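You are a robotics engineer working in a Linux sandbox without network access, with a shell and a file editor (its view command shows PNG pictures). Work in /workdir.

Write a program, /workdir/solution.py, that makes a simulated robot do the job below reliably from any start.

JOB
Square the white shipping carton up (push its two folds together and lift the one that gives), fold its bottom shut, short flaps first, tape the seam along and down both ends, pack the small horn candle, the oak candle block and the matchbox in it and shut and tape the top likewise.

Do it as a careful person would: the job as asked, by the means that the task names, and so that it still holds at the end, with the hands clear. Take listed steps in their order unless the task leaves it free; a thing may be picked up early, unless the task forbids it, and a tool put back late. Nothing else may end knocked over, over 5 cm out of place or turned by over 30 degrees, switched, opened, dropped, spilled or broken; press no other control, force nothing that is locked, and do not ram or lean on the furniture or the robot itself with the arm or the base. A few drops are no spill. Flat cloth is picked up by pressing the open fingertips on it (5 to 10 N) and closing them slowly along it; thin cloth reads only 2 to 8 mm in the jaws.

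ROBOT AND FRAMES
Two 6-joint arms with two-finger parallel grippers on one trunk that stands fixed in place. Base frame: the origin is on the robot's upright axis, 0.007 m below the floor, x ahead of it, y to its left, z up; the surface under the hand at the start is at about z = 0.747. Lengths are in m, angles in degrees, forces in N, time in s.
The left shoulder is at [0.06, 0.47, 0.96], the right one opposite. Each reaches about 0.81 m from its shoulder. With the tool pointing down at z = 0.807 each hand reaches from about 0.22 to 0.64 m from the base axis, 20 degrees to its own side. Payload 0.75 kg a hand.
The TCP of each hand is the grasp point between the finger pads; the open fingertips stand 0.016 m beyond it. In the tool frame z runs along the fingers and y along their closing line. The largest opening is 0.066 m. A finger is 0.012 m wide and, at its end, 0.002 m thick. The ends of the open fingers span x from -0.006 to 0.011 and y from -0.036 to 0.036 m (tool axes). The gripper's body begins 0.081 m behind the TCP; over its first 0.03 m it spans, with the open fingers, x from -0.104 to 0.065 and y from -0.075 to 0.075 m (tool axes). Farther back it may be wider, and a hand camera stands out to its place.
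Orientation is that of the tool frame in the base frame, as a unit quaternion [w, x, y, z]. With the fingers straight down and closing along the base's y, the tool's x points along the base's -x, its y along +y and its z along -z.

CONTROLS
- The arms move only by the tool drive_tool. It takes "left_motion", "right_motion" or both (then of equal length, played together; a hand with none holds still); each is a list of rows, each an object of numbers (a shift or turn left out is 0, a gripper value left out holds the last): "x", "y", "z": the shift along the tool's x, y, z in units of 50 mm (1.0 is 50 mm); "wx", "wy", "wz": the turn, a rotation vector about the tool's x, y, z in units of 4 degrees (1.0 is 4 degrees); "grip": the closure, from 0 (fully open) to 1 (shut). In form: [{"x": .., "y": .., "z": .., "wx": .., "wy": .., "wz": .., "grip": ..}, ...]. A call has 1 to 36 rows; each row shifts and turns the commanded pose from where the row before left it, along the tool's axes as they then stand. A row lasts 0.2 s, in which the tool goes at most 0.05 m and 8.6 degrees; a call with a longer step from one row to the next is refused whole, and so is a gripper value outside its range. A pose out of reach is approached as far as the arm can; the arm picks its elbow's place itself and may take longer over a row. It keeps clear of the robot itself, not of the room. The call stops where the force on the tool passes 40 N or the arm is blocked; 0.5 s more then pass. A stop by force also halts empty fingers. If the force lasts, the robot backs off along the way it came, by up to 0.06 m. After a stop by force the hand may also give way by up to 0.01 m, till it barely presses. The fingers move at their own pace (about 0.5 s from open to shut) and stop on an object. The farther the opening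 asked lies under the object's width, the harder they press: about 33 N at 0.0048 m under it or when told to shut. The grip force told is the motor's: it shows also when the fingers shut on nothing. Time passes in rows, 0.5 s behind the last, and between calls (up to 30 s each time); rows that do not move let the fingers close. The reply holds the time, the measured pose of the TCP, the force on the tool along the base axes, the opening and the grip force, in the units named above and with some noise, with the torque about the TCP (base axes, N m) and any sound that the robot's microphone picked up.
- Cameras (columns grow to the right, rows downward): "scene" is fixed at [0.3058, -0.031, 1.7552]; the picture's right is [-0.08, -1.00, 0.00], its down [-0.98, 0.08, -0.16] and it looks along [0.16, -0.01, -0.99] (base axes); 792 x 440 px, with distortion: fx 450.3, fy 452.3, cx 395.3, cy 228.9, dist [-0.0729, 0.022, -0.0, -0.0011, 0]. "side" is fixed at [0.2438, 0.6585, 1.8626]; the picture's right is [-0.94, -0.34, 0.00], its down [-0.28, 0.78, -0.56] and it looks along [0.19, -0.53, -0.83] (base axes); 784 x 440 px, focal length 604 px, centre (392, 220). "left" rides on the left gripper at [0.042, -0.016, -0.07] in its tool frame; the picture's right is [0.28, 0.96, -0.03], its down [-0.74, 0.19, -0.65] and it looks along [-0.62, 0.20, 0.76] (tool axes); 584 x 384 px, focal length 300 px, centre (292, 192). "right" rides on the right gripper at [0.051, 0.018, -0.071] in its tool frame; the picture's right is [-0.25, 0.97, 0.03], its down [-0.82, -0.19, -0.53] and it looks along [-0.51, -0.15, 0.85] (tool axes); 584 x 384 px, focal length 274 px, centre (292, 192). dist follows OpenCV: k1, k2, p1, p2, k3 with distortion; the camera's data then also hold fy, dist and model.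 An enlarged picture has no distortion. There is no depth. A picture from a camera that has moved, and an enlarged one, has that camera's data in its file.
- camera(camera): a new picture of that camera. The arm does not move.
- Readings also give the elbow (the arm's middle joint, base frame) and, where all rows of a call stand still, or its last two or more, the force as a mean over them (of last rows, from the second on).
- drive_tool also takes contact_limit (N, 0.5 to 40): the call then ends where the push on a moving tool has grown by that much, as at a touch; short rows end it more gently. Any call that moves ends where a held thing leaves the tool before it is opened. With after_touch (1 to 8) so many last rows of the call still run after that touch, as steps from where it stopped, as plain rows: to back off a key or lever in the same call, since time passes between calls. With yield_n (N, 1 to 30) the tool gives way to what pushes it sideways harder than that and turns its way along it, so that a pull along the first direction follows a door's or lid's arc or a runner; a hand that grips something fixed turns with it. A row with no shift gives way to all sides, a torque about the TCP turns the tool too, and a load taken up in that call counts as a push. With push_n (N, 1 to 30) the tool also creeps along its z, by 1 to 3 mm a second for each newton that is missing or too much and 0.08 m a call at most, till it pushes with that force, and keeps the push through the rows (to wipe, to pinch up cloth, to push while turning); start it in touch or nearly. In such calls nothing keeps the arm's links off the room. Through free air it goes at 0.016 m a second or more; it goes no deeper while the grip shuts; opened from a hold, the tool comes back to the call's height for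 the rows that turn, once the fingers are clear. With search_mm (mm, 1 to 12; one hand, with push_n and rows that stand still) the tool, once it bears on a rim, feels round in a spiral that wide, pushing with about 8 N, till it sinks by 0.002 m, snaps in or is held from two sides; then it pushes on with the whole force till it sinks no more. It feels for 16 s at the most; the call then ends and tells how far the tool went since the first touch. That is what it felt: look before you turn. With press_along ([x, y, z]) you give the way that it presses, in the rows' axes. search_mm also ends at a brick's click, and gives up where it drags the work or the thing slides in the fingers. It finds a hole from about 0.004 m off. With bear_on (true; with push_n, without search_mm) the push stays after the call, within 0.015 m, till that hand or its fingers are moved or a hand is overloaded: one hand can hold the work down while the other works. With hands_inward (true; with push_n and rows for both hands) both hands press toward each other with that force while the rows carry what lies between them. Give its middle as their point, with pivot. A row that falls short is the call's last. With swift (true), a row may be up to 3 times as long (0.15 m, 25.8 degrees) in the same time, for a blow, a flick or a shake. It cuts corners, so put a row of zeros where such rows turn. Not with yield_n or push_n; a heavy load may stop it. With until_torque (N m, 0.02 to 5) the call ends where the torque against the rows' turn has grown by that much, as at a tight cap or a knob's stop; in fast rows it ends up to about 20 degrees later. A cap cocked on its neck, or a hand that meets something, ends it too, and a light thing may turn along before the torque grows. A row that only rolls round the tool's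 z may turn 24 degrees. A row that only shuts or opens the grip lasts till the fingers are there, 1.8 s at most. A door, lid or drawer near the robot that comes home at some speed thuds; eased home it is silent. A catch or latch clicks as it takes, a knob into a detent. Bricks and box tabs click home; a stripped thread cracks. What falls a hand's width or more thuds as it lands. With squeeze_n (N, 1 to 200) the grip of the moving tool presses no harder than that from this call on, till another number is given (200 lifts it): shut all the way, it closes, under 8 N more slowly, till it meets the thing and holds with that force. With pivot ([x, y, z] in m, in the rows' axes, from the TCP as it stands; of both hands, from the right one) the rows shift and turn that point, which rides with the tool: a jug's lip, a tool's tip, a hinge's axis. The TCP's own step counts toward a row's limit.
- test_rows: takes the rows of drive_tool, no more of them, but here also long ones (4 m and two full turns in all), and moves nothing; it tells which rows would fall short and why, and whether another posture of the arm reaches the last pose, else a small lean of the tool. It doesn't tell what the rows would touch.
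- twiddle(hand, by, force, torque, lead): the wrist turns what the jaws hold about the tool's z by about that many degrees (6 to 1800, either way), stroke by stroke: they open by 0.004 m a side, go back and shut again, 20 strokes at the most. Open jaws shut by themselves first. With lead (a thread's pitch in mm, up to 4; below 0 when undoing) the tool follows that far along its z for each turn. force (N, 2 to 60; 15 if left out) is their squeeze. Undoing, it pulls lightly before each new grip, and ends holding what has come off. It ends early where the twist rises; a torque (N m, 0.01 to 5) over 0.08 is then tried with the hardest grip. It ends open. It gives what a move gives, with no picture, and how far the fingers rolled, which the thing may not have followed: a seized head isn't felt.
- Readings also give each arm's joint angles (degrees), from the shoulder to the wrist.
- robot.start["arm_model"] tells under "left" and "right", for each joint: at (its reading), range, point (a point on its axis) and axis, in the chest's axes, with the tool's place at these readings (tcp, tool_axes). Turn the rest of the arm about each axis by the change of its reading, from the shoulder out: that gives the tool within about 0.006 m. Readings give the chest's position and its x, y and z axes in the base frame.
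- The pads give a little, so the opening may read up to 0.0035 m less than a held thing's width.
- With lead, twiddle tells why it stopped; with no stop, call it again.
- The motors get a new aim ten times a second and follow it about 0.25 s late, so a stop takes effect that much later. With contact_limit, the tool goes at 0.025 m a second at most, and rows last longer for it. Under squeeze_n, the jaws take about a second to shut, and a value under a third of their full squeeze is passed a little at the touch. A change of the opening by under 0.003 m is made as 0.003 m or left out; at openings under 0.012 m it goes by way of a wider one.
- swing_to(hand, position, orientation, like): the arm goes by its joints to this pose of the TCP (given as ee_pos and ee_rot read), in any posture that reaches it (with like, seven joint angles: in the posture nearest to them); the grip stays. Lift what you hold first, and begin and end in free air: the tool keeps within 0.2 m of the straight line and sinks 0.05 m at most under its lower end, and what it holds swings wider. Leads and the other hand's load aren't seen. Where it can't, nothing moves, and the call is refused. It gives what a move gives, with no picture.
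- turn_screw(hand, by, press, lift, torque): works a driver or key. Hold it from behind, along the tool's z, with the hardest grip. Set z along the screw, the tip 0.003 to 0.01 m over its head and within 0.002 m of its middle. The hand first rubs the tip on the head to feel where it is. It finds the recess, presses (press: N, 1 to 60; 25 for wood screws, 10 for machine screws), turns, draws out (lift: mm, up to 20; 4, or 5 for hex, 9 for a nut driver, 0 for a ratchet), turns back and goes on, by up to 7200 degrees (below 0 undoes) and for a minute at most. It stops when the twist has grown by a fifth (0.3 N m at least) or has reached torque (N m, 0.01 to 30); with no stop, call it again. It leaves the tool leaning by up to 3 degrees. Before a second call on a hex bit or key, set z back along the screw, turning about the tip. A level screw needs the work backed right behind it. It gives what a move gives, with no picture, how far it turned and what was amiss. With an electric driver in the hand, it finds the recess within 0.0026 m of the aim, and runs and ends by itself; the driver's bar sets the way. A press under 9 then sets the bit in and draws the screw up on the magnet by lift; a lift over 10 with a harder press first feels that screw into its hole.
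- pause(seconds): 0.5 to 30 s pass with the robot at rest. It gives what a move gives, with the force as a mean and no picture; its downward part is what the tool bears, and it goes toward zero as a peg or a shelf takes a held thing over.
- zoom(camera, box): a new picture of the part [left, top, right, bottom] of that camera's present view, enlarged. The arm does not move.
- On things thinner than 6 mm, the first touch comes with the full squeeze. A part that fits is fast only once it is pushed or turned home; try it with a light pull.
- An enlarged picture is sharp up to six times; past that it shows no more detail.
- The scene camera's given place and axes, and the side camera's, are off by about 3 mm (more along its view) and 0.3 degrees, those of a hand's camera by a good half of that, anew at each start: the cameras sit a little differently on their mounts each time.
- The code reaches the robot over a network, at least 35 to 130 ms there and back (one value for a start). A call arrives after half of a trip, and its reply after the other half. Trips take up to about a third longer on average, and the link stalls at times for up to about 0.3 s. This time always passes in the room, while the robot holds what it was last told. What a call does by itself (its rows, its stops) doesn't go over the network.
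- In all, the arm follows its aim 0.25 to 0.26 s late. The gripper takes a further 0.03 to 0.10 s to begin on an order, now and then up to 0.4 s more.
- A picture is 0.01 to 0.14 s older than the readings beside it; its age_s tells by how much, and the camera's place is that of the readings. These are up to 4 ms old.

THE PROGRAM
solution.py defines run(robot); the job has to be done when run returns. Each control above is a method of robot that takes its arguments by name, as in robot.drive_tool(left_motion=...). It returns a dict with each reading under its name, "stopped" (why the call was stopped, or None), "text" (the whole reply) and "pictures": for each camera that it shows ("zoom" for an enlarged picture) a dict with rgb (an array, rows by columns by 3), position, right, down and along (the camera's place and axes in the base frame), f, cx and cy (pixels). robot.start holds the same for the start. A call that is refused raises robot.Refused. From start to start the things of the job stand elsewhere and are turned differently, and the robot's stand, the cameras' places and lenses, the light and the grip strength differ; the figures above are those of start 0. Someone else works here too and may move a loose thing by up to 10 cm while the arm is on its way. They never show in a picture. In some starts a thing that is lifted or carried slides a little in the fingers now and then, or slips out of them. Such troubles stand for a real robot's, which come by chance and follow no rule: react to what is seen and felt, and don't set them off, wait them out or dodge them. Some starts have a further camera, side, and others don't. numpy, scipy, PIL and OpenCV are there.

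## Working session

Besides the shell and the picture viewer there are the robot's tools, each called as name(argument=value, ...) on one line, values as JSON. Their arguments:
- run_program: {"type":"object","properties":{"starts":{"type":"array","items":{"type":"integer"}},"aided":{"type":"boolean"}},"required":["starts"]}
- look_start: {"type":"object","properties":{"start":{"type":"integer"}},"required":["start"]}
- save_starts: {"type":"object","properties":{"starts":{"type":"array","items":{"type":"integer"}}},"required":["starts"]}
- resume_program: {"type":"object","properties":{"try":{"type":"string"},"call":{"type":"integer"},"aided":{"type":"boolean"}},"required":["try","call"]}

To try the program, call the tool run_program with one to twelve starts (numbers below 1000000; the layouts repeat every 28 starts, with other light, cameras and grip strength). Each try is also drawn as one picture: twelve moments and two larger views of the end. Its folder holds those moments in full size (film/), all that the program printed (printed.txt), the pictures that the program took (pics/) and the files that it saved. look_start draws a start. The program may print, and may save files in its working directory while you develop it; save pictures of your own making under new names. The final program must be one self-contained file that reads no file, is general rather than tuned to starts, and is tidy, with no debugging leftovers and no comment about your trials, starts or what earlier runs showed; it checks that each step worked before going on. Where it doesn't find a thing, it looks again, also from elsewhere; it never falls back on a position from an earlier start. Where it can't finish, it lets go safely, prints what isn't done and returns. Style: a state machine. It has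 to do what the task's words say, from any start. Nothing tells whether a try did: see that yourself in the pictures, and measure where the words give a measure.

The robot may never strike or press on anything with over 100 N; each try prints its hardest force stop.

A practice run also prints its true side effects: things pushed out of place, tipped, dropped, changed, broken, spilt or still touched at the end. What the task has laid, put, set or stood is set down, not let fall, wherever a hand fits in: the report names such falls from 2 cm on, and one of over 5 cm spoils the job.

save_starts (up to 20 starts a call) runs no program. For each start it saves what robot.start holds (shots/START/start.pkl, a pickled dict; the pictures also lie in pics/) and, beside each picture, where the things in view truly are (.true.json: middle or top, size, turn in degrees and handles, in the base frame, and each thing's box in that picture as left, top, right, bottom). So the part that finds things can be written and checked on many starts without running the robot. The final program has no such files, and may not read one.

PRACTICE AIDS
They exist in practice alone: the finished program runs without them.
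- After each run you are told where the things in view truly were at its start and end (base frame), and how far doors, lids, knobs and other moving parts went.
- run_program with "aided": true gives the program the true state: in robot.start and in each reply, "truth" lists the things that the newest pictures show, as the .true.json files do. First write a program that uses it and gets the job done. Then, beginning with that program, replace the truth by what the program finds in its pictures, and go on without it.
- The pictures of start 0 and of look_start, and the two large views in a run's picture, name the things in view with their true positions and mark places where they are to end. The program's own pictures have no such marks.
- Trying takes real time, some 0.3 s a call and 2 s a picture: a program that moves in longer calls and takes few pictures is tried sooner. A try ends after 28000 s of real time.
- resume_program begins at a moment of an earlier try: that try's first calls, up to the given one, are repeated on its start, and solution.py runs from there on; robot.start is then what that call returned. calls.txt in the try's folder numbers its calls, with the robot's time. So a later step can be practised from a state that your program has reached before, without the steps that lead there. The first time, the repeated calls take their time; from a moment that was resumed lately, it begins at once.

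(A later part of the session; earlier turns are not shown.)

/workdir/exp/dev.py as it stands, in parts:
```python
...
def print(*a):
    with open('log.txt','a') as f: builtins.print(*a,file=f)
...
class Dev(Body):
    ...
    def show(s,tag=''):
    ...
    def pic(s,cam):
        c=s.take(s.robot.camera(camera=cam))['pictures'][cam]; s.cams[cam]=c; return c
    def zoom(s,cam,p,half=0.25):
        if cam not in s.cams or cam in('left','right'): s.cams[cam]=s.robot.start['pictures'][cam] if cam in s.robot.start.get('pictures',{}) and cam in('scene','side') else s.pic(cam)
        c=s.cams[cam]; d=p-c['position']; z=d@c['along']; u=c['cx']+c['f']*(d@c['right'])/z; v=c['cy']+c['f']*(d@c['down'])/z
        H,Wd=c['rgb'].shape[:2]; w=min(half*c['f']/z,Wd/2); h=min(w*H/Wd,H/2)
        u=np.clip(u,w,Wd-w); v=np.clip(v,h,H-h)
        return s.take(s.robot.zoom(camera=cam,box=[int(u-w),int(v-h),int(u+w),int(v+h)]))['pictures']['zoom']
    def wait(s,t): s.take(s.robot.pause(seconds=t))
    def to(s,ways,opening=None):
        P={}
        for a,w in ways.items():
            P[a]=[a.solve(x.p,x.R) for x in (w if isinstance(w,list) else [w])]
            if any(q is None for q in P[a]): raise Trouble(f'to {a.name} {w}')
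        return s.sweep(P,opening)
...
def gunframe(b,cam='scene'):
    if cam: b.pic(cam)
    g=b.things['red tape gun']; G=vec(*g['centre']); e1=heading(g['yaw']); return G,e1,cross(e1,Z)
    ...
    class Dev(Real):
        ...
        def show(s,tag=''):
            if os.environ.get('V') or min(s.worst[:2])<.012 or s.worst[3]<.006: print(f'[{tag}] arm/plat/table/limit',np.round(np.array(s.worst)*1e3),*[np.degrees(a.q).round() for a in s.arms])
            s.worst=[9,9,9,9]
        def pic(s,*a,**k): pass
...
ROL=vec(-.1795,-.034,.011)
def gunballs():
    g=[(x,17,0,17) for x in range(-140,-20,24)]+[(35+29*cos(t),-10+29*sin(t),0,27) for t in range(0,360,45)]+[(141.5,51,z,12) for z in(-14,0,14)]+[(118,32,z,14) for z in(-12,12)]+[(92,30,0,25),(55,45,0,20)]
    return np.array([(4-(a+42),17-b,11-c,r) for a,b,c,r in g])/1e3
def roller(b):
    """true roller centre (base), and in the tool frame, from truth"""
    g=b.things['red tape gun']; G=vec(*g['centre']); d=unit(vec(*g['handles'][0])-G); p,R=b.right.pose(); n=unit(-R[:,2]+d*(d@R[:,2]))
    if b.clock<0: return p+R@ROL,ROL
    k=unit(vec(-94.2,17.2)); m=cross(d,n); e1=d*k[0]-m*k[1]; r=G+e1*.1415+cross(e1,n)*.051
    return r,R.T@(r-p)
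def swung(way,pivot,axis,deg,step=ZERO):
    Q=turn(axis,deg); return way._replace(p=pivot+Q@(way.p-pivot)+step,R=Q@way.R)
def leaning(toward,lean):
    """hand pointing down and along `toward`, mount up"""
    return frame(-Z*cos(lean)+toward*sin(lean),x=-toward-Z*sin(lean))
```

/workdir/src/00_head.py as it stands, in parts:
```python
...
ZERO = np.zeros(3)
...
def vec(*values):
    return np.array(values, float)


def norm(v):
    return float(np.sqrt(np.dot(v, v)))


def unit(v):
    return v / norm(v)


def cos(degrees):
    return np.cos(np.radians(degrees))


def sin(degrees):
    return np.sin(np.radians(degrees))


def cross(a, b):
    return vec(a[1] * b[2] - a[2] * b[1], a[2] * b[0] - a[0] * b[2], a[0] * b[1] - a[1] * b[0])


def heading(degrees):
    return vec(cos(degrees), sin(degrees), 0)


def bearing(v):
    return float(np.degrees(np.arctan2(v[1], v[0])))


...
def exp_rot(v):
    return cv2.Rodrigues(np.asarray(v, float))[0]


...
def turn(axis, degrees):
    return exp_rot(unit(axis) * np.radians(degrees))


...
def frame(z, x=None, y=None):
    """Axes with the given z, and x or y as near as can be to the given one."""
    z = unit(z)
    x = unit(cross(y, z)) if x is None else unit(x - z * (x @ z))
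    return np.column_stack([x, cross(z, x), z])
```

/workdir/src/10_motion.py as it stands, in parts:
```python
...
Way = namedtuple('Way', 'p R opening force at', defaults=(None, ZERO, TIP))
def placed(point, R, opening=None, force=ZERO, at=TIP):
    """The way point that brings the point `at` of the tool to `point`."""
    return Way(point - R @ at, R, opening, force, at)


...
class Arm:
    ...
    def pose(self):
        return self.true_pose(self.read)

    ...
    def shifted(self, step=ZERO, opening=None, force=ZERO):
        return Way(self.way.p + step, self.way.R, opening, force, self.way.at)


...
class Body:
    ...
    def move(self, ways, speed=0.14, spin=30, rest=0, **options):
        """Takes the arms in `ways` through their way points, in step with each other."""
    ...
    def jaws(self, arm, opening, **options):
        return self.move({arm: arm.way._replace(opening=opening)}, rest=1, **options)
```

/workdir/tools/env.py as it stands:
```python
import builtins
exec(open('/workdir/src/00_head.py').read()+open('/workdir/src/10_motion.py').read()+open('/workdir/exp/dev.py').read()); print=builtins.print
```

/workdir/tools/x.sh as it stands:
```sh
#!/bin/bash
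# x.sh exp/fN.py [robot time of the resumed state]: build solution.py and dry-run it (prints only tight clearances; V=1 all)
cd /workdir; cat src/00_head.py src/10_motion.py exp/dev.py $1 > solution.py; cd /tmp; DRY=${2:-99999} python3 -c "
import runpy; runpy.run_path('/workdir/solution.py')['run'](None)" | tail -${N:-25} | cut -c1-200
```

View /workdir/v/a.jpg

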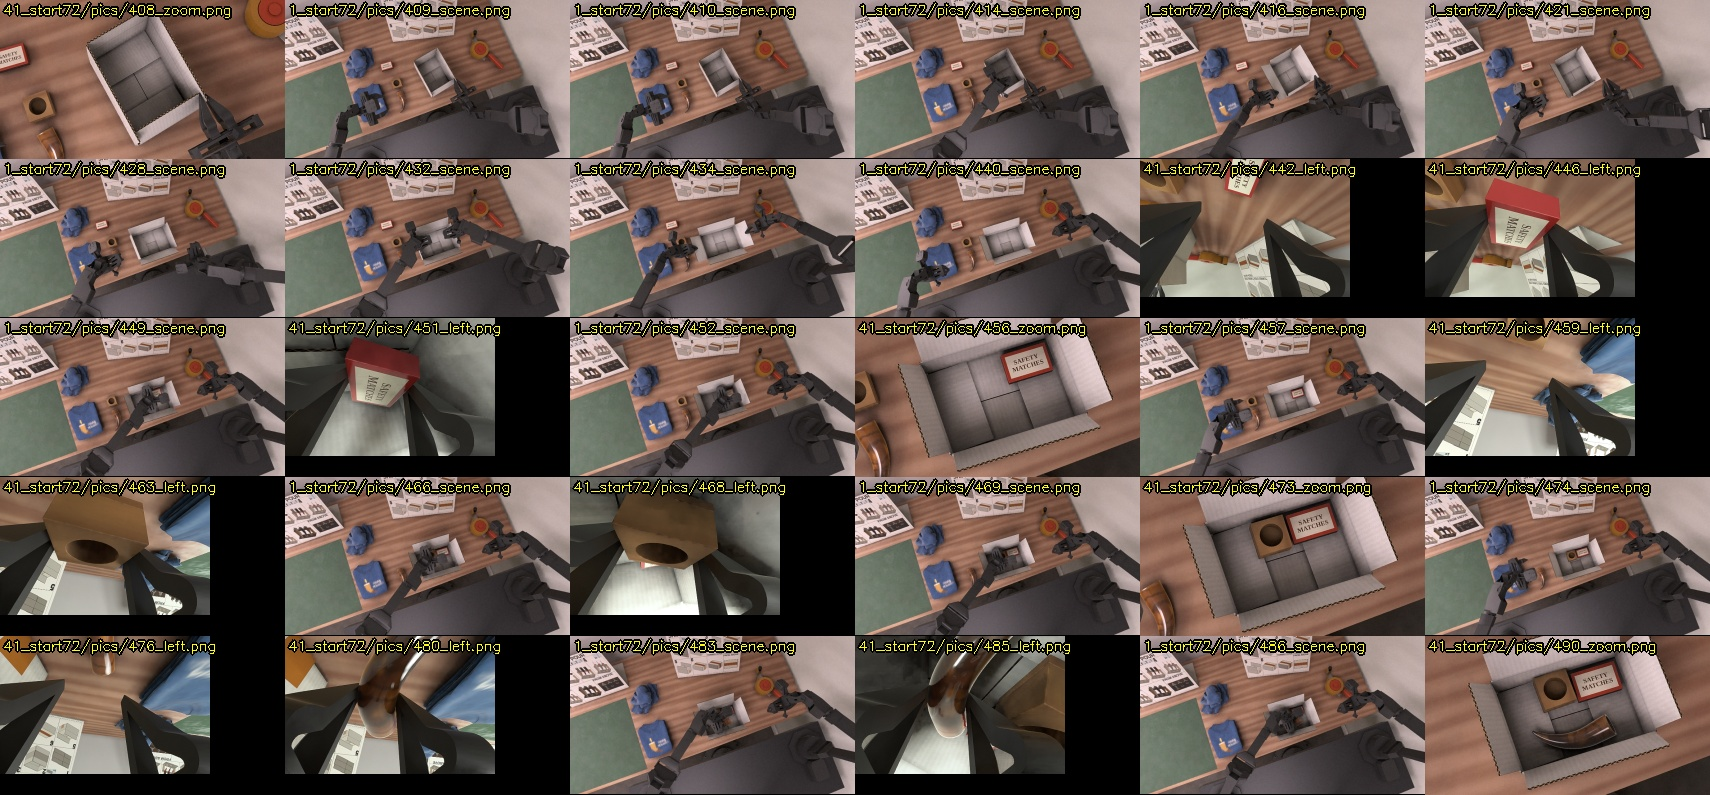

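```bash
cd /workdir
for f in f2 f3 f6 f7 f9 g1 g2 g6; do echo "## $f"; cat exp/$f.py; done
```

```text
## f2
def run(robot):
    b=Dev(robot,16); L,Rr=b.arms; b.show('start')
    O,u,a=b.cframe()
    RL=frame(-Z*cos(27)+u*sin(27),x=-u); RR=frame(-Z*cos(10)-u*sin(10),x=u)
    E=vec(-.003,0,.016)
    C=O+u*.37
    b.to({L:placed(O-u*.01+Z*.08,RL,at=E),Rr:placed(C+u*.01+Z*.08,RR,at=E)},.053)
    b.move({L:placed(O-u*.008+Z*.008,RL,at=E),Rr:placed(C+u*.008+Z*.008,RR,at=E)}); b.settle(L,Rr); b.show('down'); b.pic('scene')
    B=O+u*.22+Z*.004
    def st(F,h,v=.03):
        b.move({L:placed(O+Z*.002,RL,force=u*F,at=E),Rr:placed(C+u*.001+Z*(.002+h),RR,force=-u*F,at=E)},speed=v); b.show(f'{F} {h}')
    for F,h in[(0,0),(6,0),(12,.004),(14,.008),(16,.012),(16,.016),(16,.02)]:
        st(F,h)
    for th,F in[(14,10),(20,8),(35,5),(50,4),(70,3)]:
        b.move({L:placed(O+Z*.002,RL,force=u*F,at=E),Rr:placed(B+.15*(u*cos(th)+Z*sin(th))-Z*.007+u*.002,turn(a,min(th-7,15))@RR,force=-u*F,at=E)},speed=.06); b.show(f'th {th}')
    b.zoom('scene',O+u*.18,.3)
    for th in(55,40,25,15):
        b.move({Rr:placed(B+.15*(u*cos(th)+Z*sin(th))-Z*.007+u*.002,turn(a,15)@RR,at=E)},speed=.06); b.show(f'th {th}')
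    b.move({L:[L.shifted(-u*.01),L.shifted(Z*.15-u*.01)],Rr:[Rr.shifted(u*.01),Rr.shifted(Z*.12+u*.01)]}); b.show('free')
    b.zoom('scene',O+u*.18,.3); b.show('free')
## f3
def main(robot):
    b=Dev(robot,resume='012'); L,Rr=b.arms; L.bias*=0; Rr.bias*=0; b.show('start')
    O,u,a=b.cframe(); th=23
    H=O+u*.18-a*.0505+Z*(.006+.15*sin(th))
    T=62; R=frame(a*cos(T)-Z*sin(T),x=u); d=-R[:,2]
    M=vec(.004,0,0)
    low=vec(.004,.033*np.sign(-R[2,1]),.016)
    b.to({L:L.shifted(Z*.08+Y*.2),Rr:placed(H-a*.09+Z*.06,R,at=low)},.066); b.show('pre')
    b.move({Rr:[placed(H-a*.09-Z*.015,R,at=low),placed(H-a*.062-Z*.015,R,at=low),placed(H+d*.04,R,at=M)]},speed=.08); b.show('in')
    b.jaws(Rr,0); b.show('shut'); b.zoom('side',H,.3)
    P=H+d*.04
    for T,dz,dx in[(62,.03,0.01),(65,.08,0.03),(75,.14,.05),(90,.16,.06)]:
        R=frame(a*cos(T)-Z*sin(T),x=u)
        b.move({Rr:placed(P+Z*dz+a*dx,R,at=M)},speed=.08); b.zoom('side',H+Z*.05,.3); b.show(f'T{T}')
    b.pic('scene'); b.show('hang')
## f6
def main(robot):
    b=Dev(robot,resume='018'); L,Rr=b.arms; b.show('start')
    c,u,th=tube(b); TZ=.747
    b.move({L:L.shifted(Y*.08)})
    b.move({Rr:[Rr.shifted(vec(.39,-.04,c[2])-c),Rr.shifted(vec(.39,-.04,TZ+.128)-c)]},speed=.08); b.show('down')
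    b.jaws(Rr,.02); b.move({Rr:Rr.shifted(Z*.06)}); c,u,th=tube(b); b.show('free'); print(c,th)
    def ways(th,z,o=None):
        d=heading(bearing(-u)+th)
        return {h:placed(c*vec(1,1,0)+u*.112*h.sign+Z*(TZ+z),frame(-Z,x=d),o,at=M) for h in b.arms}
    def seq(a,e,z,o=None): 
        W=[ways(t,z,o) for t in np.linspace(a,e,6)]; return {h:[w[h] for w in W] for h in b.arms}
    b.to(ways(th,.28),.025); b.settle(L,Rr); b.move(ways(th,.228),speed=.06); b.move(ways(th,.228,0),rest=1); b.show('pinched')
    b.move(seq(th,158,.232)); b.pic('scene'); b.show('158'); b.wait(2)
    b.move(seq(158,90,.232)); b.move(ways(90,.228)); b.move(ways(90,.228,.05),rest=1); b.move(ways(90,.28)); c,u,th=tube(b); b.show('released'); print(c,th)
    b.pic('side')
## f7
def main(robot):
    b=Dev(robot,resume='019'); L,Rr=b.arms; L.bias*=0; Rr.bias*=0; b.show('start')
    c,u,th=tube(b); a=cross(Z,u); T=vec(.004,0,.016)
    def ways(f,r=.055,up=0):
        W={}
        for h in b.arms:
            o=u*h.sign; H=c+o*.11+Z*.0465; d=Z*cos(f)-o*sin(f); n=o*cos(f)+Z*sin(f)
            W[h]=placed(H+d*r+n*.005+Z*up,frame(-Z*cos(28)-o*sin(28),x=-a),0,at=T)
        return W
    def seq(fs,**k): return {h:[ways(f,**k)[h] for f in fs] for h in b.arms}
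    b.move(ways(-15,up=.05)); b.move(ways(-15)); b.settle(L,Rr); b.pic('scene')
    for f in(10,30,60,90): b.move(seq([f-10,f]),speed=.05); b.show(f'f{f}')
    b.zoom('scene',c,.25)
    b.move(seq([70,50,30,10]),speed=.05); b.show('rel'); b.wait(5); b.show('5s')
    b.move(seq([30,50,70,90]),speed=.05); b.wait(20); b.show('held')
    b.move(seq([70,50,30,10]),speed=.05); b.show('rel')
    b.move(seq([30,50,70,90,110],r=.04),speed=.05); b.show('110')
    b.move(seq([70,50,30]),speed=.05); b.show('rel')
    b.move(seq([30,50,70,90,110,125],r=.03),speed=.05); b.show('125'); b.zoom('scene',c,.25)
    b.move(seq([70,50,30]),speed=.05); b.show('rel')
    b.move(ways(30,up=.08)); b.zoom('scene',c,.25); b.zoom('side',c,.25); b.show('end')
## f9
def main(robot):
    b=Dev(robot,resume='020'); L,Rr=b.arms; L.bias*=0; Rr.bias*=0; b.show('start')
    c,u,th=tube(b); a=cross(Z,u); T=vec(.004,0,.016)
    def ways(f,r=.035,up=0,F=0):
        W={}
        for h in b.arms:
            o=u*h.sign; H=c+o*.11+Z*.0465+a*.008; d=Z*cos(f)-o*sin(f); n=o*cos(f)+Z*sin(f)
            W[h]=placed(H+d*r+n*.005+Z*up,frame(-Z-o*sin(8)+a*sin(8),x=-a),0,at=T,force=-n*F)
        return W
    def seq(fs,**k): return {h:[ways(f,**k)[h] for f in fs] for h in b.arms}
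    b.move(ways(30,up=.03)); b.move(ways(30)); b.pic('scene')
    for g,hold in((115,0),(130,0),(145,0),(145,20)):
        b.move(seq([70,90,110,g],F=7),speed=.05); b.show(f'f{g}')
        if hold: b.zoom('scene',c,.25); b.wait(hold); b.show('held')
        b.move(seq([100,70,45]),speed=.05); b.show('rel')
    b.move(ways(30,up=.08)); b.wait(10); b.zoom('scene',c,.25); b.show('end')
## g1
def main(robot):
    b=Dev(robot,resume='022'); L,Rr=b.arms; L.bias*=0; Rr.bias*=0
    c,u,th=tube(b); a=cross(Z,u); y0=bearing(u)
    def grip(c,yaw,up=0):
        u=heading(yaw); return placed(c-cross(Z,u)*.077+Z*(.105+up),frame(-Z,x=u),at=M)
    b.to({L:Way(vec(.39,.25,1.08),L.way.R)}); b.to({Rr:[grip(c+u*.1,y0,.09),grip(c,y0,.06)]},.03); b.move({Rr:grip(c,y0)},speed=.08); b.jaws(Rr,0); b.pic('scene'); b.show('pinch')
    goal=vec(.41,-.04,c[2])
    b.move({Rr:[grip(c+(goal-c)*t,y0*(1-t),.004) for t in np.linspace(0,1,7)]}); b.pic('scene'); b.show('turned')
    b.jaws(Rr,.03); b.move({Rr:Rr.shifted(Z*.06)})
    c,u,th=tube(b); a=cross(Z,u); T=vec(.011,0,.016)
    if b.clock<0: c,u,a=goal,X,Y
    def ways(f,r=.06,up=0,out=0,F=0):
        W={}
        for h in b.arms:
            o=-a*h.sign; H=c+o*.075+Z*.0505; d=Z*cos(f)-o*sin(f); n=o*cos(f)+Z*sin(f)
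            W[h]=placed(H+d*r+n*.004+Z*up+o*out,frame(-Z*cos(55)-o*sin(55),x=-Z),.06,at=T,force=-n*F)
        return W
    def seq(fs,**k): return {h:[ways(f,**k)[h] for f in fs] for h in b.arms}
    b.to(ways(0,up=.07,out=.05),.06); b.move(ways(0,out=.02)); b.settle(L,Rr); b.pic('scene'); b.show('pre')
    b.move(ways(0),speed=.04); b.show('touch')
    for f in(10,20,30,45,60,75,90): 
        b.move(seq([f-5,f],F=5),speed=.05); b.show(f'f{f}')
        if f in(30,90): b.zoom('scene',c,.25)
    b.move(ways(90,F=10)); b.show('hard')
    b.wait(25)
    b.move(seq([70,50,30]),speed=.05); b.show('rel')
    b.move(ways(30,up=.05,out=.1)); b.zoom('scene',c,.25); b.show('end')
## g2
def main(robot):
    b=Dev(robot,resume='029'); L,Rr=b.arms; T=vec(.004,0,.016)
    c,u,th=tube(b); a=cross(Z,u); top=c+Z*.0545; s=-u; b.mem.update(c=c,u=u)
    G,e1,e2=gunframe(b); b.zoom('side',G,.17); print(gs(b))
    P=G-e1*.042+e2*.017-Z*.005; R=frame(-Z,x=-e1)
    b.to({Rr:[placed(P+Z*.25,R,at=T),placed(P+Z*.1,R,at=T)]},.05); b.pic('right'); b.move({Rr:placed(P,R,at=T)},speed=.08); b.jaws(Rr,0); b.show('grip'); Rr.load=(4.5,vec(-.058,.012,.011)); Rr.held=gunballs()
    b.move({Rr:Rr.shifted(Z*.2)},speed=.06); b.pic('scene'); print(gs(b)); b.show('lifted')
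    def w(p,th,F=ZERO): return placed(p,frame(a,x=Z*cos(th)-s*sin(th)),force=F,at=ROL)
    def look(tag):
        b.zoom('side',Rr.point(ROL),.16); b.pic('right'); b.show(tag); print('   ',gs(b),((Rr.point(ROL)-top)*1e3).round())
    E=top+u*.114
    b.move({Rr:[w(E+u*.1-a*.12+Z*.05,-60),w(E+u*.04-Z*.055,0)]}); b.settle(Rr); b.show('hover')
    RL=frame(-Z*cos(40)+heading(-20)*sin(40),x=-Z); TL=vec(.011,0,.016); PL=top+s*.04
    b.to({L:placed(PL+Z*.07,RL,at=TL)},.066); b.settle(L); b.show('L above')
    b.move({L:[placed(PL+Z*.03,RL,at=TL),placed(PL+Z*.015,RL,at=TL,force=-Z*12),placed(PL,RL,at=TL,force=-Z*20)]},speed=.04); b.show('L press')
    b.move({Rr:[w(E+u*.012-Z*.055,5),w(E+u*.012-Z*.055,5,s*3)]},speed=.04); look('wall')
    b.move({Rr:w(E+u*.012,5,s*3)},speed=.04); b.show('up')
    b.move({Rr:[w(E+(u*cos(k)+Z*sin(k))*.012,5,-(u*cos(k)*3+Z*sin(k)*8)) for k in(30,60,90)]},speed=.03); look('edge')
    b.move({Rr:w(E+s*.07+Z*.012,-10,-Z*10)},speed=.04); look('top')
## g6
def main(robot):
    b=Dev(robot,resume='030'); L,Rr=b.arms; c,u=vec(.4105,-.0515,.874),heading(1); a=cross(Z,u); top=c+Z*.0525; s=-u; Rr.bias*=0; b.mem.update(c=c,u=u); ROL[:2]=-.186,-.037
    def w(x,z,th,fx=0,fz=0): return placed(top+(u*x+Z*z)/1e3,frame(a,x=Z*cos(th)-s*sin(th)),force=u*fx+Z*fz,at=ROL)
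    def go(tag,*ws,speed=.04):
        b.move({Rr:list(ws)},speed=speed); b.pic('right'); r,t=roller(b); p,R=Rr.pose()
        if b.clock<0: return b.show(tag)
        print(tag,b.clock,'read',((Rr.point(ROL)-top)*1e3).round(),'true',((r-top)*1e3).round(),(t*1e3).round(),Rr.force.round(),'T %.2f'%((Rr.torque-cross(R@Rr.load[1],-Z*4.5))@a),Rr.width)
    go('pre',w(140,-34,5))
    for f in(1,2,3,4,6): go(f'wall{f}',w(126,-34,5,-f))
    for z in(-25,-8): go('up',w(126,z,5,-6))
    go('corner',w(128,-6,5),w(126,24,0),w(101,24,-8),w(101,12,-10),w(101,12,-10,0,-9))
    go('half',w(40,12,-8,0,-9))
    TL=vec(.011,0,.016); RL=frame(-Z*cos(55)-a*sin(55),x=-Z); PL=top+a*.052
    b.move({L:L.shifted(Z*.04+s*.03)},speed=.05); b.to({L:[L.shifted(a*.12),placed(PL+Z*.05+a*.05,RL,at=TL),placed(PL+Z*.03,RL,at=TL)]}); b.move({L:[placed(PL,RL,at=TL),placed(PL,RL,at=TL,force=-Z*18)]},speed=.05)
    go('end',w(-101,12,-12,0,-9))
    go('corner',w(-101,19,-15),w(-122,16,-35),w(-132,-8,-55)); go('in',w(-126,-8,-55,7))
    go('down',w(-126,-22,-55,7)); go('down',w(-126,-35,-55,7)); go('down',w(-126,-52,-55,7)); go('back',w(-126,-38,-55,7))
    for k in range(1,6): go('off',w(-126-12*k,-38-5*k,-55+8*k))
    b.zoom('scene',top,.2)
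    b.move({L:L.shifted(Z*.06+a*.08)}); b.move({Rr:[w(-160,60,-20),w(0,100,-20)]}); b.move({Rr:Rr.shifted(-a*.12)})
    b.to({L:Way(vec(.23,.04,.90),frame(heading(-50)-Z*.9,x=-Z))}); b.pic('left'); b.show('near')
    b.to({L:[Way(vec(.4,.12,1.),frame(heading(-70)-Z*.9,x=-Z)),Way(vec(.58,.06,.89),frame(heading(-88)-Z*.2,x=X))]}); b.pic('left')
```

```bash
cd /workdir && cat > src/20_carton.py <<'E'


# ---------------------------------------------------------------- the carton

LENGTH, WIDTH, HALF_WALL, FLAP, BOARD = 0.22, 0.15, 0.0505, 0.076, 0.004
BOTTOM, TOP = 0, 1
LONG, SHORT = (0, 2), (1, 3)

Box = namedtuple('Box', 'centre R half')


class Flap(namedtuple('Flap', 'hinge out axis angle half')):
    """A flap: the middle of its crease, its wall's outward normal, the way it points when unfolded."""

    @property
    def crease(self):
        """The axis about which it folds inward."""
        return cross(self.out, self.axis)

    def along(self, angle=None):
        angle = self.angle if angle is None else angle
        return self.axis * cos(angle) - self.out * sin(angle)

    def normal(self, angle=None):
        return cross(self.along(angle), self.crease)

    def point(self, radius, angle=None):
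        return self.hinge + self.along(angle) * radius


class Carton:
    """The tube of four walls with its eight flaps.

    Its x runs along the long walls and its z toward the bottom flaps; `corner` is the
    angle between its walls.
    """

    def __init__(self, centre, R, corner, folds=None):
        self.centre, self.R, self.corner = centre, R, corner
        self.folds = np.zeros((2, 4)) if folds is None else np.array(folds, float)

    def moved(self, Q, pivot, step=ZERO):
        return Carton(pivot + Q @ (self.centre - pivot) + step, Q @ self.R, self.corner, self.folds)

    def corners(self):
        long = self.R[:, 0] * LENGTH / 2
        short = self.R @ heading(self.corner) * WIDTH / 2
        return self.centre + np.array([-long - short, long - short, long + short, short - long])

    @property
    def upper(self):
        return BOTTOM if self.R[2, 2] > 0 else TOP

    def flap(self, wall, end=None):
        end = self.upper if end is None else end
        a, b = self.corners()[[wall, (wall + 1) % 4]]
        out = cross(unit(b - a), self.R[:, 2])
        axis = self.R[:, 2] * (1 if end == BOTTOM else -1)
        hinge = (a + b + out * BOARD) / 2 + axis * (HALF_WALL - BOARD * (wall in SHORT))
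        return Flap(hinge, out, axis, self.folds[end, wall], norm(b - a) / 2 - 0.003)

    def facing(self, direction, walls):
        return max(walls, key=lambda wall: self.flap(wall).out @ direction)

    def boxes(self):
        """The walls, the bottom flaps and the top flaps."""
        walls, flaps = [], []
        for end, wall in itertools.product((BOTTOM, TOP), range(4)):
            f = self.flap(wall, end)
            flaps.append(Box(f.point(FLAP / 2), np.column_stack([f.crease, f.normal(), f.along()]),
                             vec(f.half, BOARD / 2, FLAP / 2)))
            if end == BOTTOM:
                height = (f.hinge - self.centre) @ f.axis
                walls.append(Box(f.hinge - f.axis * height, np.column_stack([f.crease, f.out, f.axis]),
                                 vec(f.half + 0.003, BOARD / 2, height)))
        return walls + flaps


def box_distance(points, boxes):
    """How far each point lies from the nearest box."""
    centres, axes, halves = (np.array(part) for part in zip(*boxes))
    local = np.einsum('pbi,bij->pbj', points[:, None] - centres, axes)
    return np.linalg.norm(np.maximum(np.abs(local) - halves, 0), axis=2).min(axis=1)
E
cat tools/scan1.py; cat tools/calfit.py | head -80; cat tools/calmodel.py; cat exp/e7.py
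```

```text
exec(open('/workdir/tools/env.py').read())
R_=Arm('right'); R_.held=gunballs(); R_.width=.022
def ok(cx,cy,yaw,tf,tn,br):
    u=heading(yaw); a=cross(Z,u); s=-u; m=99
    for H in(.93,.85):
        top=vec(cx,cy,H); q=np.radians([0,0,0,90*br,60*br,0])
        for x,h,th in((.14,-.052,tf),(.13,.015,tf),(.1,.012,-10),(0,.012,-10),(-.11,.012,-10),(-.13,0,-45),(-.126,0,tn),(-.126,-.052,tn),(-.17,-.07,-20)):
            w=placed(top+u*x+Z*h,frame(a,x=Z*cos(th)-s*sin(th)),at=ROL); q=R_.solve(w.p,w.R,q)
            if q is None or np.sign(q[4])!=br: return -1
            m=min(m,np.degrees(np.minimum(q-JOINT_LIMITS[:,0],JOINT_LIMITS[:,1]-q)).min(),platgap(R_.balls(q))*1e3)
    return m
for br in(1,-1):
  for tf,tn in((5,-48),(20,-52)):
    print('branch',br,tf,tn)
    for yaw in(10,0,-10,-20,-30,-45):
        print('%4d'%yaw,' | '.join(' '.join('%3d'%ok(cx,cy,yaw,tf,tn,br) for cy in(.02,-.04,-.1,-.16)) for cx in(.39,.42,.45,.48)))
import sys; sys.path.insert(0,'/workdir/tools')
from rect import *
from scipy.ndimage import map_coordinates as mc
from scipy.optimize import least_squares
def model():
    zt=lambda u:.008+min(u,.15)*.0349
    S=[]
    for s in(1,-1):
        S+=[((.153,s*.1265),(.367,s*.1265),(0,s),1),((.367,s*.053),(.367,s*.1265),(1,0),1),((.003,s*.053),(.003,s*.1225),(-1,0),1),((.003,s*.1225),(.147,s*.1225),(0,s),1),
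            ((.147,s*.053),(.147,s*.1225),(1,0),0),((.153,s*.053),(.153,s*.1225),(-1,0),0)]
    P=[];N=[];K=[]
    for p,q,n,k in S:
        L=np.hypot(*np.subtract(p,q))
        for t in np.arange(.004,L-.003,.004)/L:
            w=np.add(p,t*np.subtract(q,p)); P.append([*w,zt(w[0])]); N.append([*n,0]); K.append(k)
    return np.array(P),np.array(N,float),np.array(K,bool)
def moved(c,x,ctr):
    R=expR(x[3:]); d=dict(c); d['position']=ctr+R@(c['position']-ctr)+x[:3]
    for k in('right','down','along'): d[k]=R@c[k]
    return d
def fit(c,tcp,P,N,K,fm,x0):
    im=cv2.GaussianBlur(c['rgb'].astype(np.float32),(0,0),.7); x=x0.copy()
    Pi=P.mean(0)+(P-P.mean(0))*.5; uv=P2(moved(c,x,tcp),Pi); ok=mc(fm,uv[:,::-1].T,order=0,cval=1)==0
    ref=np.median(np.stack([mc(im[...,k],uv[ok][:,::-1].T,order=1) for k in range(3)],1),0)
    n=im/ref; W=np.clip(n.min(2)-(n.max(2)-n.min(2))*.5,0,1.1)
    T=np.cross(N,Z)
    for rng_ in(40,30,20,12,6,4,3,2.5):
        cc=moved(c,x,tcp); uv=P2(cc,P); t=P2(cc,P+T*.001)-uv; t/=np.linalg.norm(t,axis=1)[:,None]; nn=t[:,::-1]*[1,-1]
        nn*=np.sign(np.sum(nn*(P2(cc,P+N*.001)-uv),1))[:,None]
        s=np.arange(-rng_-1,rng_+1.01,.25); G=uv[:,None]+s[None,:,None]*nn[:,None]
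        pr=mc(W,[G[...,1],G[...,0]],order=1); bad=mc(fm,[G[...,1],G[...,0]],order=0,cval=1)>0
        g=pr[:,:-6]-pr[:,6:]; g[bad[:,:-6]|bad[:,6:]]=0; j=g.argmax(1); ok=(g.max(1)>.12)&(j>0)&(j<g.shape[1]-1)&(K|(rng_<7))
        m=uv+s[j+3][:,None]*nn
        f=lambda x:np.r_[np.sum((P2(moved(c,x,tcp),P[ok])-m[ok])*nn[ok],1),(x-x0)*np.r_[[100]*3,[10]*3]*(rng_/3 if rng_>7 else .05)]
        r=least_squares(f,x,loss='cauchy',f_scale=max(.3,rng_/8),x_scale=[.001]*3+[.003]*3); x=r.x
    res=r.fun[:-6]; inl=np.abs(res)<.8; J=r.jac
    return x,inl.sum(),ok.sum(),np.sqrt(np.mean(res[inl]**2)),J.T@J
if __name__=='__main__':
  for run in sys.argv[1:]:
    data,tr,am=pickle.load(open(f'{run}/cal.pkl','rb')); data=[d for d in data if d[2]]
    O,u,a=trueflat(sum([d[2]['truth'] for d in data],[])); B=np.array([u,a,Z])
    P,N,K=model(); P=O+P@B; N=N@B; out=[]
    for h in SH:
        D=[d for d in data if d[0]==h]
        fm=cv2.dilate((np.percentile([d[1]['rgb'].max(2)/np.percentile(d[1]['rgb'].max(2),90) for d in D],80,axis=0)<.5).astype(np.uint8),np.ones((9,9)))
        x0=np.zeros(6)
        for _,c,r,cmd in D:
            tcp=A(*r[h+'_ee_pos']); R=q2R(r[h+'_ee_rot'])
            x,ni,n,rms,Hs=fit(c,tcp,P,N,K,fm,np.r_[0,0,0,R@x0[3:]])
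            if ni>.7*n: x0[3:]=R.T@x[3:]
            out.append((h,jq(r,h),tcp,R,x,ni,n,Hs,cmd))
            if run==sys.argv[1]: print(h[0],np.round(np.degrees(jq(r,h))),'dp',np.round(x[:3]*1e3,1),'rot(tool)',np.round(np.degrees(R.T@x[3:]),1),ni,n,round(rms,2))
    pickle.dump(out,open(f'{run}/fit.pkl','wb'))
import sys; sys.path.insert(0,'/workdir/tools')
from rect import *
def grav(h,q):
    def U(q):
        p,R,J,e,w=fk(h,q,True)
        return 9.81*(.8*(SH[h][2]*.35+e[2]*.65)+.7*(e[2]*.4+w[2]*.6)+.8*(w+R@A(-.01,0,.085))[2])
    return A(*[-(U(q+d*1e-4)-U(q-d*1e-4))/2e-4 for d in np.eye(6)])
def blocks(h,q,cmd):
    p,R,J,e,w=fk(h,q,True); g=grav(h,q); Z3=np.zeros((3,3))
    return dict(off=J,flex=(J*g)[:,1:],back=(J*np.tanh(g/.05))[:,3:],tt=np.r_[R,Z3],tr=np.r_[Z3,R][:,:2],bt=np.r_[np.eye(3),Z3],br=np.r_[np.cross(np.eye(3),p-SH[h]).T,np.eye(3)][:,:2],gain=J*q,sin=np.c_[J*np.sin(q),J*np.cos(q)])
for run in sys.argv[1:]:
  F=pickle.load(open(f'{run}/fit.pkl','rb'))
  for h in SH:
    D=[f for f in F if f[0]==h and f[5]>.9*f[6] and f[5]>140 and np.abs(f[4][:3]).max()<.02]
    Y_=np.array([f[4] for f in D]); sc=np.r_[[1e3]*3,[57.3*4]*3]
    print(run,h,len(D),'raw rms',np.round(np.sqrt((Y_**2).mean(0))*sc/[1,1,1,4,4,4],2))
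    for keys in(['off'],['off','tt'],['off','bt'],['off','tt','bt'],['off','tt','bt','flex'],['off','tt','bt','back'],['off','tt','bt','tr','br'],['off','tt','bt','gain'],['off','tt','bt','flex','back','tr']):
        B=[blocks(h,f[1],f[8]) for f in D]; M=np.array([np.hstack([b[k] for k in keys]) for b in B])
        Am=(M*sc[:,None]).reshape(-1,M.shape[2]); y=(Y_*sc).ravel()
        x=np.linalg.solve(Am.T@Am+np.eye(Am.shape[1])*50,Am.T@y); r=(y-Am@x).reshape(-1,6)
        o='';i=0
        for k in keys:
            n=B[0][k].shape[1]; o+=f" {k}{np.round(x[i:i+n]*(1e3 if k in('tt','bt') else 57.3),1)}"; i+=n
        print('  ',round(np.sqrt((r[:,:3]**2).mean()),2),round(np.sqrt((r[:,3:]**2).mean())/4,2),o.replace('  ',' '))
def run(robot):
    b=Bot(robot); rng=np.random.default_rng(1)
    C,u,a=cframe(b); M=C+u*.075; data=[]
    park={'left':A(.3,.45,1.05),'right':A(.25,-.6,1.05)}; D=frame(-Z,y=Y)
    b.go(left=(park['left'],D),right=(park['right'],D))
    for c in('scene','side'):
        if c in robot.start['pictures']: data.append((c,b.zoom(c,M,.3),None))
    for h in SH:
        n=0
        while n<22:
            t=rng.uniform(0,75); az=rng.uniform(-20,110)*SG[h]; z=A(sn(t)*cs(az),sn(t)*sn(az),-cs(t))
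            R=frame(z,x=-A(cs(az),sn(az),.3))@rot(Z,rng.uniform(-170,170))
            d=R@A(-sn(24),0,cs(24))
            if d[2]>-.55: continue
            p=M-d*rng.uniform(.27,.4)-R@A(.05,0,-.07)
            if not reach_ok(h,p,R) or p[2]<C[2]+.11 or (p-R[:,2]*.2)[2]<.98 or p[0]>M[0]+.08: continue
            try: b.swing(h,p,R)
            except robot.Refused as e: print(e); continue
            b.take(robot.pause(seconds=.5))
            c=b.pic(h); n+=1
            data.append((h,c,{k:v for k,v in b.last.items() if k not in('pictures','text')},b.cmd[h]))
        b.swing(h,park[h],D)
    pickle.dump((data,b.truth,robot.start['arm_model']),open('cal.pkl','wb'))
```

```bash
cd /workdir && sed -i 's#src/10_motion.py exp/dev.py#src/10_motion.py src/20_carton.py exp/dev.py#' tools/x.sh && sed -i "s#+open('/workdir/exp/dev.py')#+open('/workdir/src/20_carton.py').read()+open('/workdir/exp/dev.py')#" tools/env.py && cat >> exp/dev.py <<'E'
WN=['front','right','back','left']
def truecarton(b,guess,cam='scene'):
    """Carton fitted to the fresh truth"""
    if b.clock<0: return guess
    if cam: b.pic(cam)
    T={n:t for n,t in b.things.items() if t['at']>=b.clock-.01}
    names=['c','right wall','back wall','left wall']+[f'{w} {e} flap' for e in('bottom','top') for w in WN]
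    folds=guess.folds.copy(); th=guess.corner
    for i,n in enumerate(names):
        if n in T and i>3: folds.flat[i-4]=T[n]['now']
        elif n in T and i: th=180-T[n]['now'] if i==2 else T[n]['now']
    mk=lambda x: Carton(guess.centre+x[:3],exp_rot(x[3:])@guess.R,th,folds)
    def res(x):
        C=mk(x); B=C.boxes(); return np.concatenate([B[i].centre-T[n]['centre'] for i,n in enumerate(names) if n in T]+[C.flap((i-4)%4,(i-4)//4).hinge-T[n]['pivot'] for i,n in enumerate(names) if n in T and i>3]+[x[3:]*1e-4])
    r=min((least_squares(res,np.r_[0,0,0,v]) for v in(ZERO,X*3,Y*3,Z*3)),key=lambda r:r.cost)
    if np.abs(r.fun).max()>.003: print('truecarton resid',np.abs(r.fun).max())
    return mk(r.x)
def cs(C): return f"{(C.centre*1e3).round(1)} yaw {bearing(C.R[:,0]):.1f} z {C.R[:,2].round(3)} th {C.corner:.1f} {C.folds.round().astype(int).ravel()}"
E
cat > exp/g11.py <<'E'
def main(robot):
    b=Dev(robot,resume='041'); L,Rr=b.arms; T=vec(.004,0,.016); TL=vec(.011,0,.016)
    b.take=lambda r,f=b.take: f(r)
    def see(tag,C):
        C=truecarton(b,C)
        if b.clock<0: b.show(tag)
        else: print(tag,b.clock,cs(C),*[((h.point(h.way.at)-h.way.p-h.way.R@h.way.at)*1e3).round() for h in b.arms])
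        return C
    def items(C): print('    ',*[(C.R.T@(vec(*b.things[n]['centre'])-C.centre)*1e3).round() for n in('matchbox','oak candle block','small horn candle')])
    C=see('start',Carton(vec(.385,-.04,.802-float(os.environ.get('LOW',0))),frame(-Z,x=-Y),88))
    def ways(f,r=.035,up=0,F=0):
        W={}
        for h in b.arms:
            p=C.flap(C.facing(-Y*h.sign,SHORT)); a=p.crease*np.sign(p.crease[0]); t=np.interp(f,[-20,60,90],[50,22,8])
            W[h]=placed(p.point(r,f)+p.normal(f)*.004+Z*up,frame(-Z*cos(t)-p.out*sin(t)+a*sin(8)*(t<20),x=-a),0,at=T,force=-p.normal(f)*F)
        return W
    def seq(fs,**k): return {h:[ways(f,**k)[h] for f in fs] for h in b.arms}
    b.to(ways(-38,.055,up=.01),0); C=see('pre',C)
    b.move(seq([-30,-20],r=.055),speed=.05); b.move(seq([-10,10,30],r=.055,F=4),speed=.05); C=see('30',C)
    b.move(seq([50,70],r=.045,F=5),speed=.05); b.move(seq([90,110,130,145],F=7),speed=.05); C=see('145',C); b.wait(20); C=see('held',C); items(C)
    b.move(seq([120,100,70]),speed=.05); b.move(ways(70,up=.09)); C=see('rel',C)
    p=C.flap(C.facing(-X,LONG)); R=frame(-p.along(),x=-Y); P=p.point(.05)
    b.to({L:Way(vec(.35,.25,1.05),L.way.R)}); b.to({Rr:placed(P+p.along()*.06,R,at=T)},.03); b.move({Rr:placed(P,R,at=T)},speed=.06); b.jaws(Rr,0)
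    w=Rr.way; d=-6-bearing(C.R[:,0]); step=(vec(.415,-.11,0)-C.centre)*vec(1,1,0)
    b.move({Rr:[swung(w,C.centre,Z,d*t,step*t+Z*.004*(t<1)) for t in np.linspace(0,1,9)]}); b.jaws(Rr,.025); b.move({Rr:Rr.shifted(-Rr.way.R[:,2]*.05)})
    C=see('turned',C.moved(turn(Z,d),C.centre,step)); items(C)
    def ways(f,r=.06,up=0,out=0,F=0):
        W={}
        for h in b.arms:
            p=C.flap(C.facing(-Y*h.sign,LONG))
            W[h]=placed(p.point(r,f)+p.normal(f)*.002+Z*up+p.out*out,leaning(-p.out,np.interp(f,[-20,10],[70,55])),.06,at=TL,force=-p.normal(f)*F)
        return W
    b.to(ways(-20,up=.07,out=.05),.06); b.move(ways(-20,out=.02)); b.move(ways(-20),speed=.04); C=see('touch',C)
    for f in(0,30,60,90): b.move(seq([f-15,f],F=5),speed=.05); C=see(f'f{f}',C)
    b.move(ways(90,F=10)); b.wait(15); b.move(seq([70,50,30]),speed=.05); b.move(ways(30,up=.05,out=.1)); C=see('rel',C)
    u=heading(bearing(C.R[:,0])); a=cross(Z,u); top=C.centre-C.R[:,2]*.0525; s=-u
    G,e1,e2=gunframe(b); P=G-e1*.042+e2*.017-Z*.005; R=frame(-Z,x=-e1)
    b.to({Rr:[placed(P+Z*.2,R,at=T),placed(P+Z*.1,R,at=T)]},.05); b.move({Rr:placed(P,R,at=T)},speed=.08); b.jaws(Rr,0); Rr.load=(4.5,vec(-.058,.012,.011)); Rr.held=gunballs()
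    b.move({Rr:Rr.shifted(Z*.2)},speed=.06); b.pic('right'); print(roller(b))
    def w(x,z,th,fx=0,fz=0): return placed(top+(u*x+Z*z)/1e3,frame(a,x=Z*cos(th)-s*sin(th)),force=u*fx+Z*fz,at=ROL)
    def go(tag,*ws,speed=.04):
        b.move({Rr:list(ws)},speed=speed); b.pic('right'); r,t=roller(b); p,R=Rr.pose()
        if b.clock<0: return b.show(tag)
        print(tag,b.clock,'true',((r-top)@np.c_[u,a,Z]*1e3).round(),(t*1e3).round(),Rr.force.round(),'T %.2f'%((Rr.torque-cross(R@Rr.load[1],-Z*4.5))@a),b.things['c']['centre'])
    x=w(200,80,-60); go('hover',x._replace(p=x.p-a*.12),w(150,30,0),w(145,-65,5),speed=.12); ROL[:]=roller(b)[1]
    RL=leaning(heading(-30),42); PL=top+s*.04
    b.to({L:placed(PL+Z*.07,RL,at=TL)},.066)
    b.move({L:[placed(PL+Z*.03,RL,at=TL),placed(PL+Z*.015,RL,at=TL,force=-Z*12),placed(PL,RL,at=TL,force=-Z*20)]},speed=.04); C=see('press',C); top=C.centre-C.R[:,2]*.0525
    go('wall',w(126,-65,5),w(126,-65,5,-6)); go('up',w(126,-8,5,-6))
    go('corner',w(128,-6,5),w(126,24,0),w(101,24,-8),w(101,12,-10),w(101,12,-10,0,-9))
    go('half',w(40,12,-8,0,-9))
    RL=leaning(-a,55); PL=top+a*.052
    b.move({L:L.shifted(Z*.04+s*.03)},speed=.05); b.to({L:[L.shifted(a*.12),placed(PL+Z*.05+a*.05,RL,at=TL),placed(PL+Z*.03,RL,at=TL)]}); b.move({L:[placed(PL,RL,at=TL),placed(PL,RL,at=TL,force=-Z*18)]},speed=.05)
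    go('end',w(-101,12,-12,0,-9))
    go('corner',w(-101,19,-15),w(-122,16,-35),w(-132,-8,-50)); go('in',w(-126,-8,-50,7))
    go('down',w(-126,-55,-50,7)); go('back',w(-126,-38,-50,7))
    for k in range(1,6): go('off',w(-126-12*k,-38-3*k,-50+8*k))
    b.move({L:L.shifted(Z*.06+a*.08)}); b.move({Rr:[w(-160,60,-20),w(0,100,-20)]}); b.move({Rr:Rr.shifted(-a*.12)}); b.zoom('scene',top,.2); see('end',C)
E
LOW=.017 V=1 N=50 tools/x.sh exp/g11.py | cut -c1-130 | sed 's/arm.plat.table.limit//; s/\. / /g; s/  */ /g'
```

```text
[start] [9000 9000 9000 9000.] [ 27 11 98 29 80 -67.] [ 21 -8 120 22 62 11.]
[pre] [293 180 132 45.] [ 32 20 113 70 42 -20.] [ 20 17 118 67 52 -30.]
[30] [148 177 127 41.] [44 26 92 31 43 26.] [ 35 18 105 38 45 7.]
[145] [ 27 153 57 29.] [54 38 81 -5 51 59.] [47 28 99 -1 42 46.]
[held] [9000 9000 9000 9000.] [54 38 81 -5 51 59.] [47 28 99 -1 42 46.]
 [ 64 -37 18.] [-11 -46 11.] [-3 33 7.]
[rel] [ 27 156 63 29.] [52 25 77 2 59 54.] [44 14 95 8 54 39.]
[turned] [ 99 133 137 35.] [ 33 -9 105 7 69 35.] [ 40 20 85 -1 76 -134.]
 [ 6 -7 18.] [ 7 -82 11.] [-70 -66 7.]
[touch] [192 180 124 27.] [ 37 40 87 87 54 -119.] [ 11 21 125 91 64 -142.]
[f0] [149 184 127 28.] [ 41 39 79 71 48 -100.] [ 18 16 121 82 53 -128.]
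[f30] [ 87 198 144 24.] [ 45 43 70 60 47 -88.] [ 24 18 116 78 47 -120.]
[f60] [ 42 189 122 19.] [ 47 48 65 60 45 -86.] [ 27 22 114 82 44 -123.]
[f90] [ 24 176 93 15.] [ 47 52 64 62 44 -89.] [ 28 27 113 88 43 -129.]
[rel] [ 24 176 93 15.] [ 35 29 86 60 54 -94.] [ 8 6 122 66 60 -117.]
(array([ 0.622, -0.403, 0.977]), array([-0.1795, -0.034 , 0.011 ]))
[hover] [171 166 14 13.] [ 35 29 86 60 54 -94.] [14 54 65 99 73 65.]
[press] [161 114 14 17.] [ 69 50 62 -42 42 64.] [14 54 65 99 73 65.]
[wall] [142 114 13 14.] [ 69 50 62 -42 42 64.] [ 15 50 72 100 73 61.]
[up] [135 114 21 17.] [ 69 50 62 -42 42 64.] [15 44 71 98 72 68.]
[corner] [ 94 114 71 22.] [ 69 50 62 -42 42 64.] [ 18 30 92 102 70 46.]
[half] [ 50 114 90 38.] [ 69 50 62 -42 42 64.] [ 21 23 105 106 69 41.]
[end] [ 21 111 80 19.] [ 44 48 72 65 44 -96.] [ 36 4 134 122 64 22.]
[corner] [52 62 70 12.] [ 44 48 72 65 44 -96.] [ 65 7 153 158 71 -43.]
[in] [83 64 71 13.] [ 44 48 72 65 44 -96.] [ 63 7 153 157 71 -42.]
[down] [84 25 23 12.] [ 44 48 72 65 44 -96.] [ 63 21 152 158 84 -47.]
[back] [87 31 29 12.] [ 44 48 72 65 44 -96.] [ 63 16 152 157 79 -46.]
[off] [86 47 37 14.] [ 44 48 72 65 44 -96.] [ 61 13 152 155 76 -36.]
[off] [81 48 34 17.] [ 44 48 72 65 44 -96.] [ 58 11 151 152 74 -26.]
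[off] [77 48 31 20.] [ 44 48 72 65 44 -96.] [ 55 10 150 148 72 -16.]
[off] [73 49 29 23.] [ 44 48 72 65 44 -96.] [ 52 10 149 145 72 -6.]
[off] [70 48 26 26.] [ 44 48 72 65 44 -96.] [ 49 11 147 142 72 3.]
[end] [80 48 26 22.] [ 37 34 85 64 51 -99.] [ 7 -5 125 95 79 40.]
```

resume_program(try="041_start72", call=429, aided=true)

```text
start 72: the program ran to its end; ended at 788 s after 19 calls; force stops 1, the hardest at 53 N; side effects: order box back top is still touched; picture: runs/042_start72/film.png
truly, at the start (base frame, m): white shipping carton middle [0.413, -0.042, 0.749], turned -86.0 degrees; small horn candle middle [0.347, 0.204, 0.761], turned 101.0 degrees; white shipping carton inside top [0.369, -0.044, 0.826], turned -86.0 degrees; oak candle block middle [0.468, 0.191, 0.767], turned 91.0 degrees; matchbox middle [0.601, 0.223, 0.758], turned -92.0 degrees; white shipping carton left bottom flap middle [0.326, -0.012, 0.756], turned to 0.0 degrees (shut 90.0, open 0.0); white shipping carton front bottom flap middle [0.325, -0.047, 0.749], turned to 0.0 degrees (shut 90.0, open 0.0); folded blue t-shirt middle [0.407, 0.388, 0.779], turned -87.0 degrees; white shipping carton back bottom flap middle [0.334, -0.197, 0.759], turned to 0.0 degrees (shut 90.0, open 0.0); white shipping carton left wall middle [0.411, -0.007, 0.756], turned to 2.0 degrees (shut 90.0, open 0.0); folded blue t-shirt middle [0.417, 0.392, 0.758], turned -90.0 degrees; white shipping carton back wall middle [0.423, -0.191, 0.759], turned to 178.0 degrees (shut 90.0, open 0.0); white shipping carton left top flap middle [0.496, -0.001, 0.756], turned to 0.0 degrees (shut 90.0, open 0.0); white shipping carton front top flap middle [0.502, -0.036,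 0.749], turned to 0.0 degrees (shut 90.0, open 0.0); white shipping carton back top flap middle [0.512, -0.185, 0.759], turned to 0.0 degrees (shut 90.0, open 0.0)
truly, at the end (base frame, m): white shipping carton middle [0.457, -0.016, 0.806], turned -92.0 degrees; small horn candle middle [0.367, -0.01, 0.773], turned 28.0 degrees; white shipping carton inside top [0.382, -0.013, 0.759], turned -92.0 degrees; oak candle block middle [0.468, 0.191, 0.767], turned 91.0 degrees; matchbox middle [0.428, -0.065, 0.77], turned -93.0 degrees; white shipping carton back top flap middle [0.287, -0.016, 0.886], turned to -20.5 degrees (shut 90.0, open 0.0); white shipping carton back wall middle [0.304, -0.016, 0.8], turned to 92.6 degrees (shut 90.0, open 0.0); white shipping carton right top flap middle [0.374, -0.09, 0.856], turned to 80.9 degrees (shut 90.0, open 0.0); white shipping carton left top flap middle [0.383, 0.058, 0.849], turned to 90.5 degrees (shut 90.0, open 0.0); white shipping carton back bottom flap middle [0.344, -0.018, 0.75], turned to 87.9 degrees (shut 90.0, open 0.0); white shipping carton left wall middle [0.384, 0.096, 0.803], turned to 87.4 degrees (shut 90.0, open 0.0); white shipping carton right wall middle [0.376, -0.128, 0.803], turned to 87.4 degrees (shut 90.0, open 0.0); white shipping carton front top flap middle [0.469, -0.016, 0.892], turned to -23.3 degrees (shut 90.0, open 0.0); white shipping carton left bottom flap middle [0.386, 0.057, 0.756], turned to 89.6 degrees (shut 90.0, open 0.0); white shipping carton right bottom flap middle [0.378, -0.09, 0.756], turned to 89.6 degrees (shut 90.0, open 0.0); white shipping carton front bottom flap middle [0.421, -0.014, 0.752], turned to 87.9 degrees (shut 90.0, open 0.0)
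truly, parts that move: white shipping carton left bottom flap turns from 90 (shut) to 0 (open) degrees: 0 at the start, 0 to 89.6 on the way, 89.6 at the end; white shipping carton front bottom flap turns from 90 (shut) to 0 (open) degrees: 0 at the start, 0 to 88 on the way, 87.9 at the end; white shipping carton back bottom flap turns from 90 (shut) to 0 (open) degrees: 0 at the start, 0 to 87.9 on the way, 87.9 at the end; white shipping carton left wall turns from 90 (shut) to 0 (open) degrees: 2 at the start, 2 to 87.5 on the way, 87.4 at the end; white shipping carton back wall turns from 90 (shut) to 0 (open) degrees: 178 at the start, 92.5 to 178 on the way, 92.6 at the end; white shipping carton left top flap turns from 90 (shut) to 0 (open) degrees: 0 at the start, -42.4 to 148.9 on the way, 90.5 at the end; white shipping carton front top flap turns from 90 (shut) to 0 (open) degrees: 0 at the start, -45.7 to 1.3 on the way, -23.3 at the end; white shipping carton back top flap turns from 90 (shut) to 0 (open) degrees: 0 at the start, -42 to 0 on the way, -20.5 at the end
```

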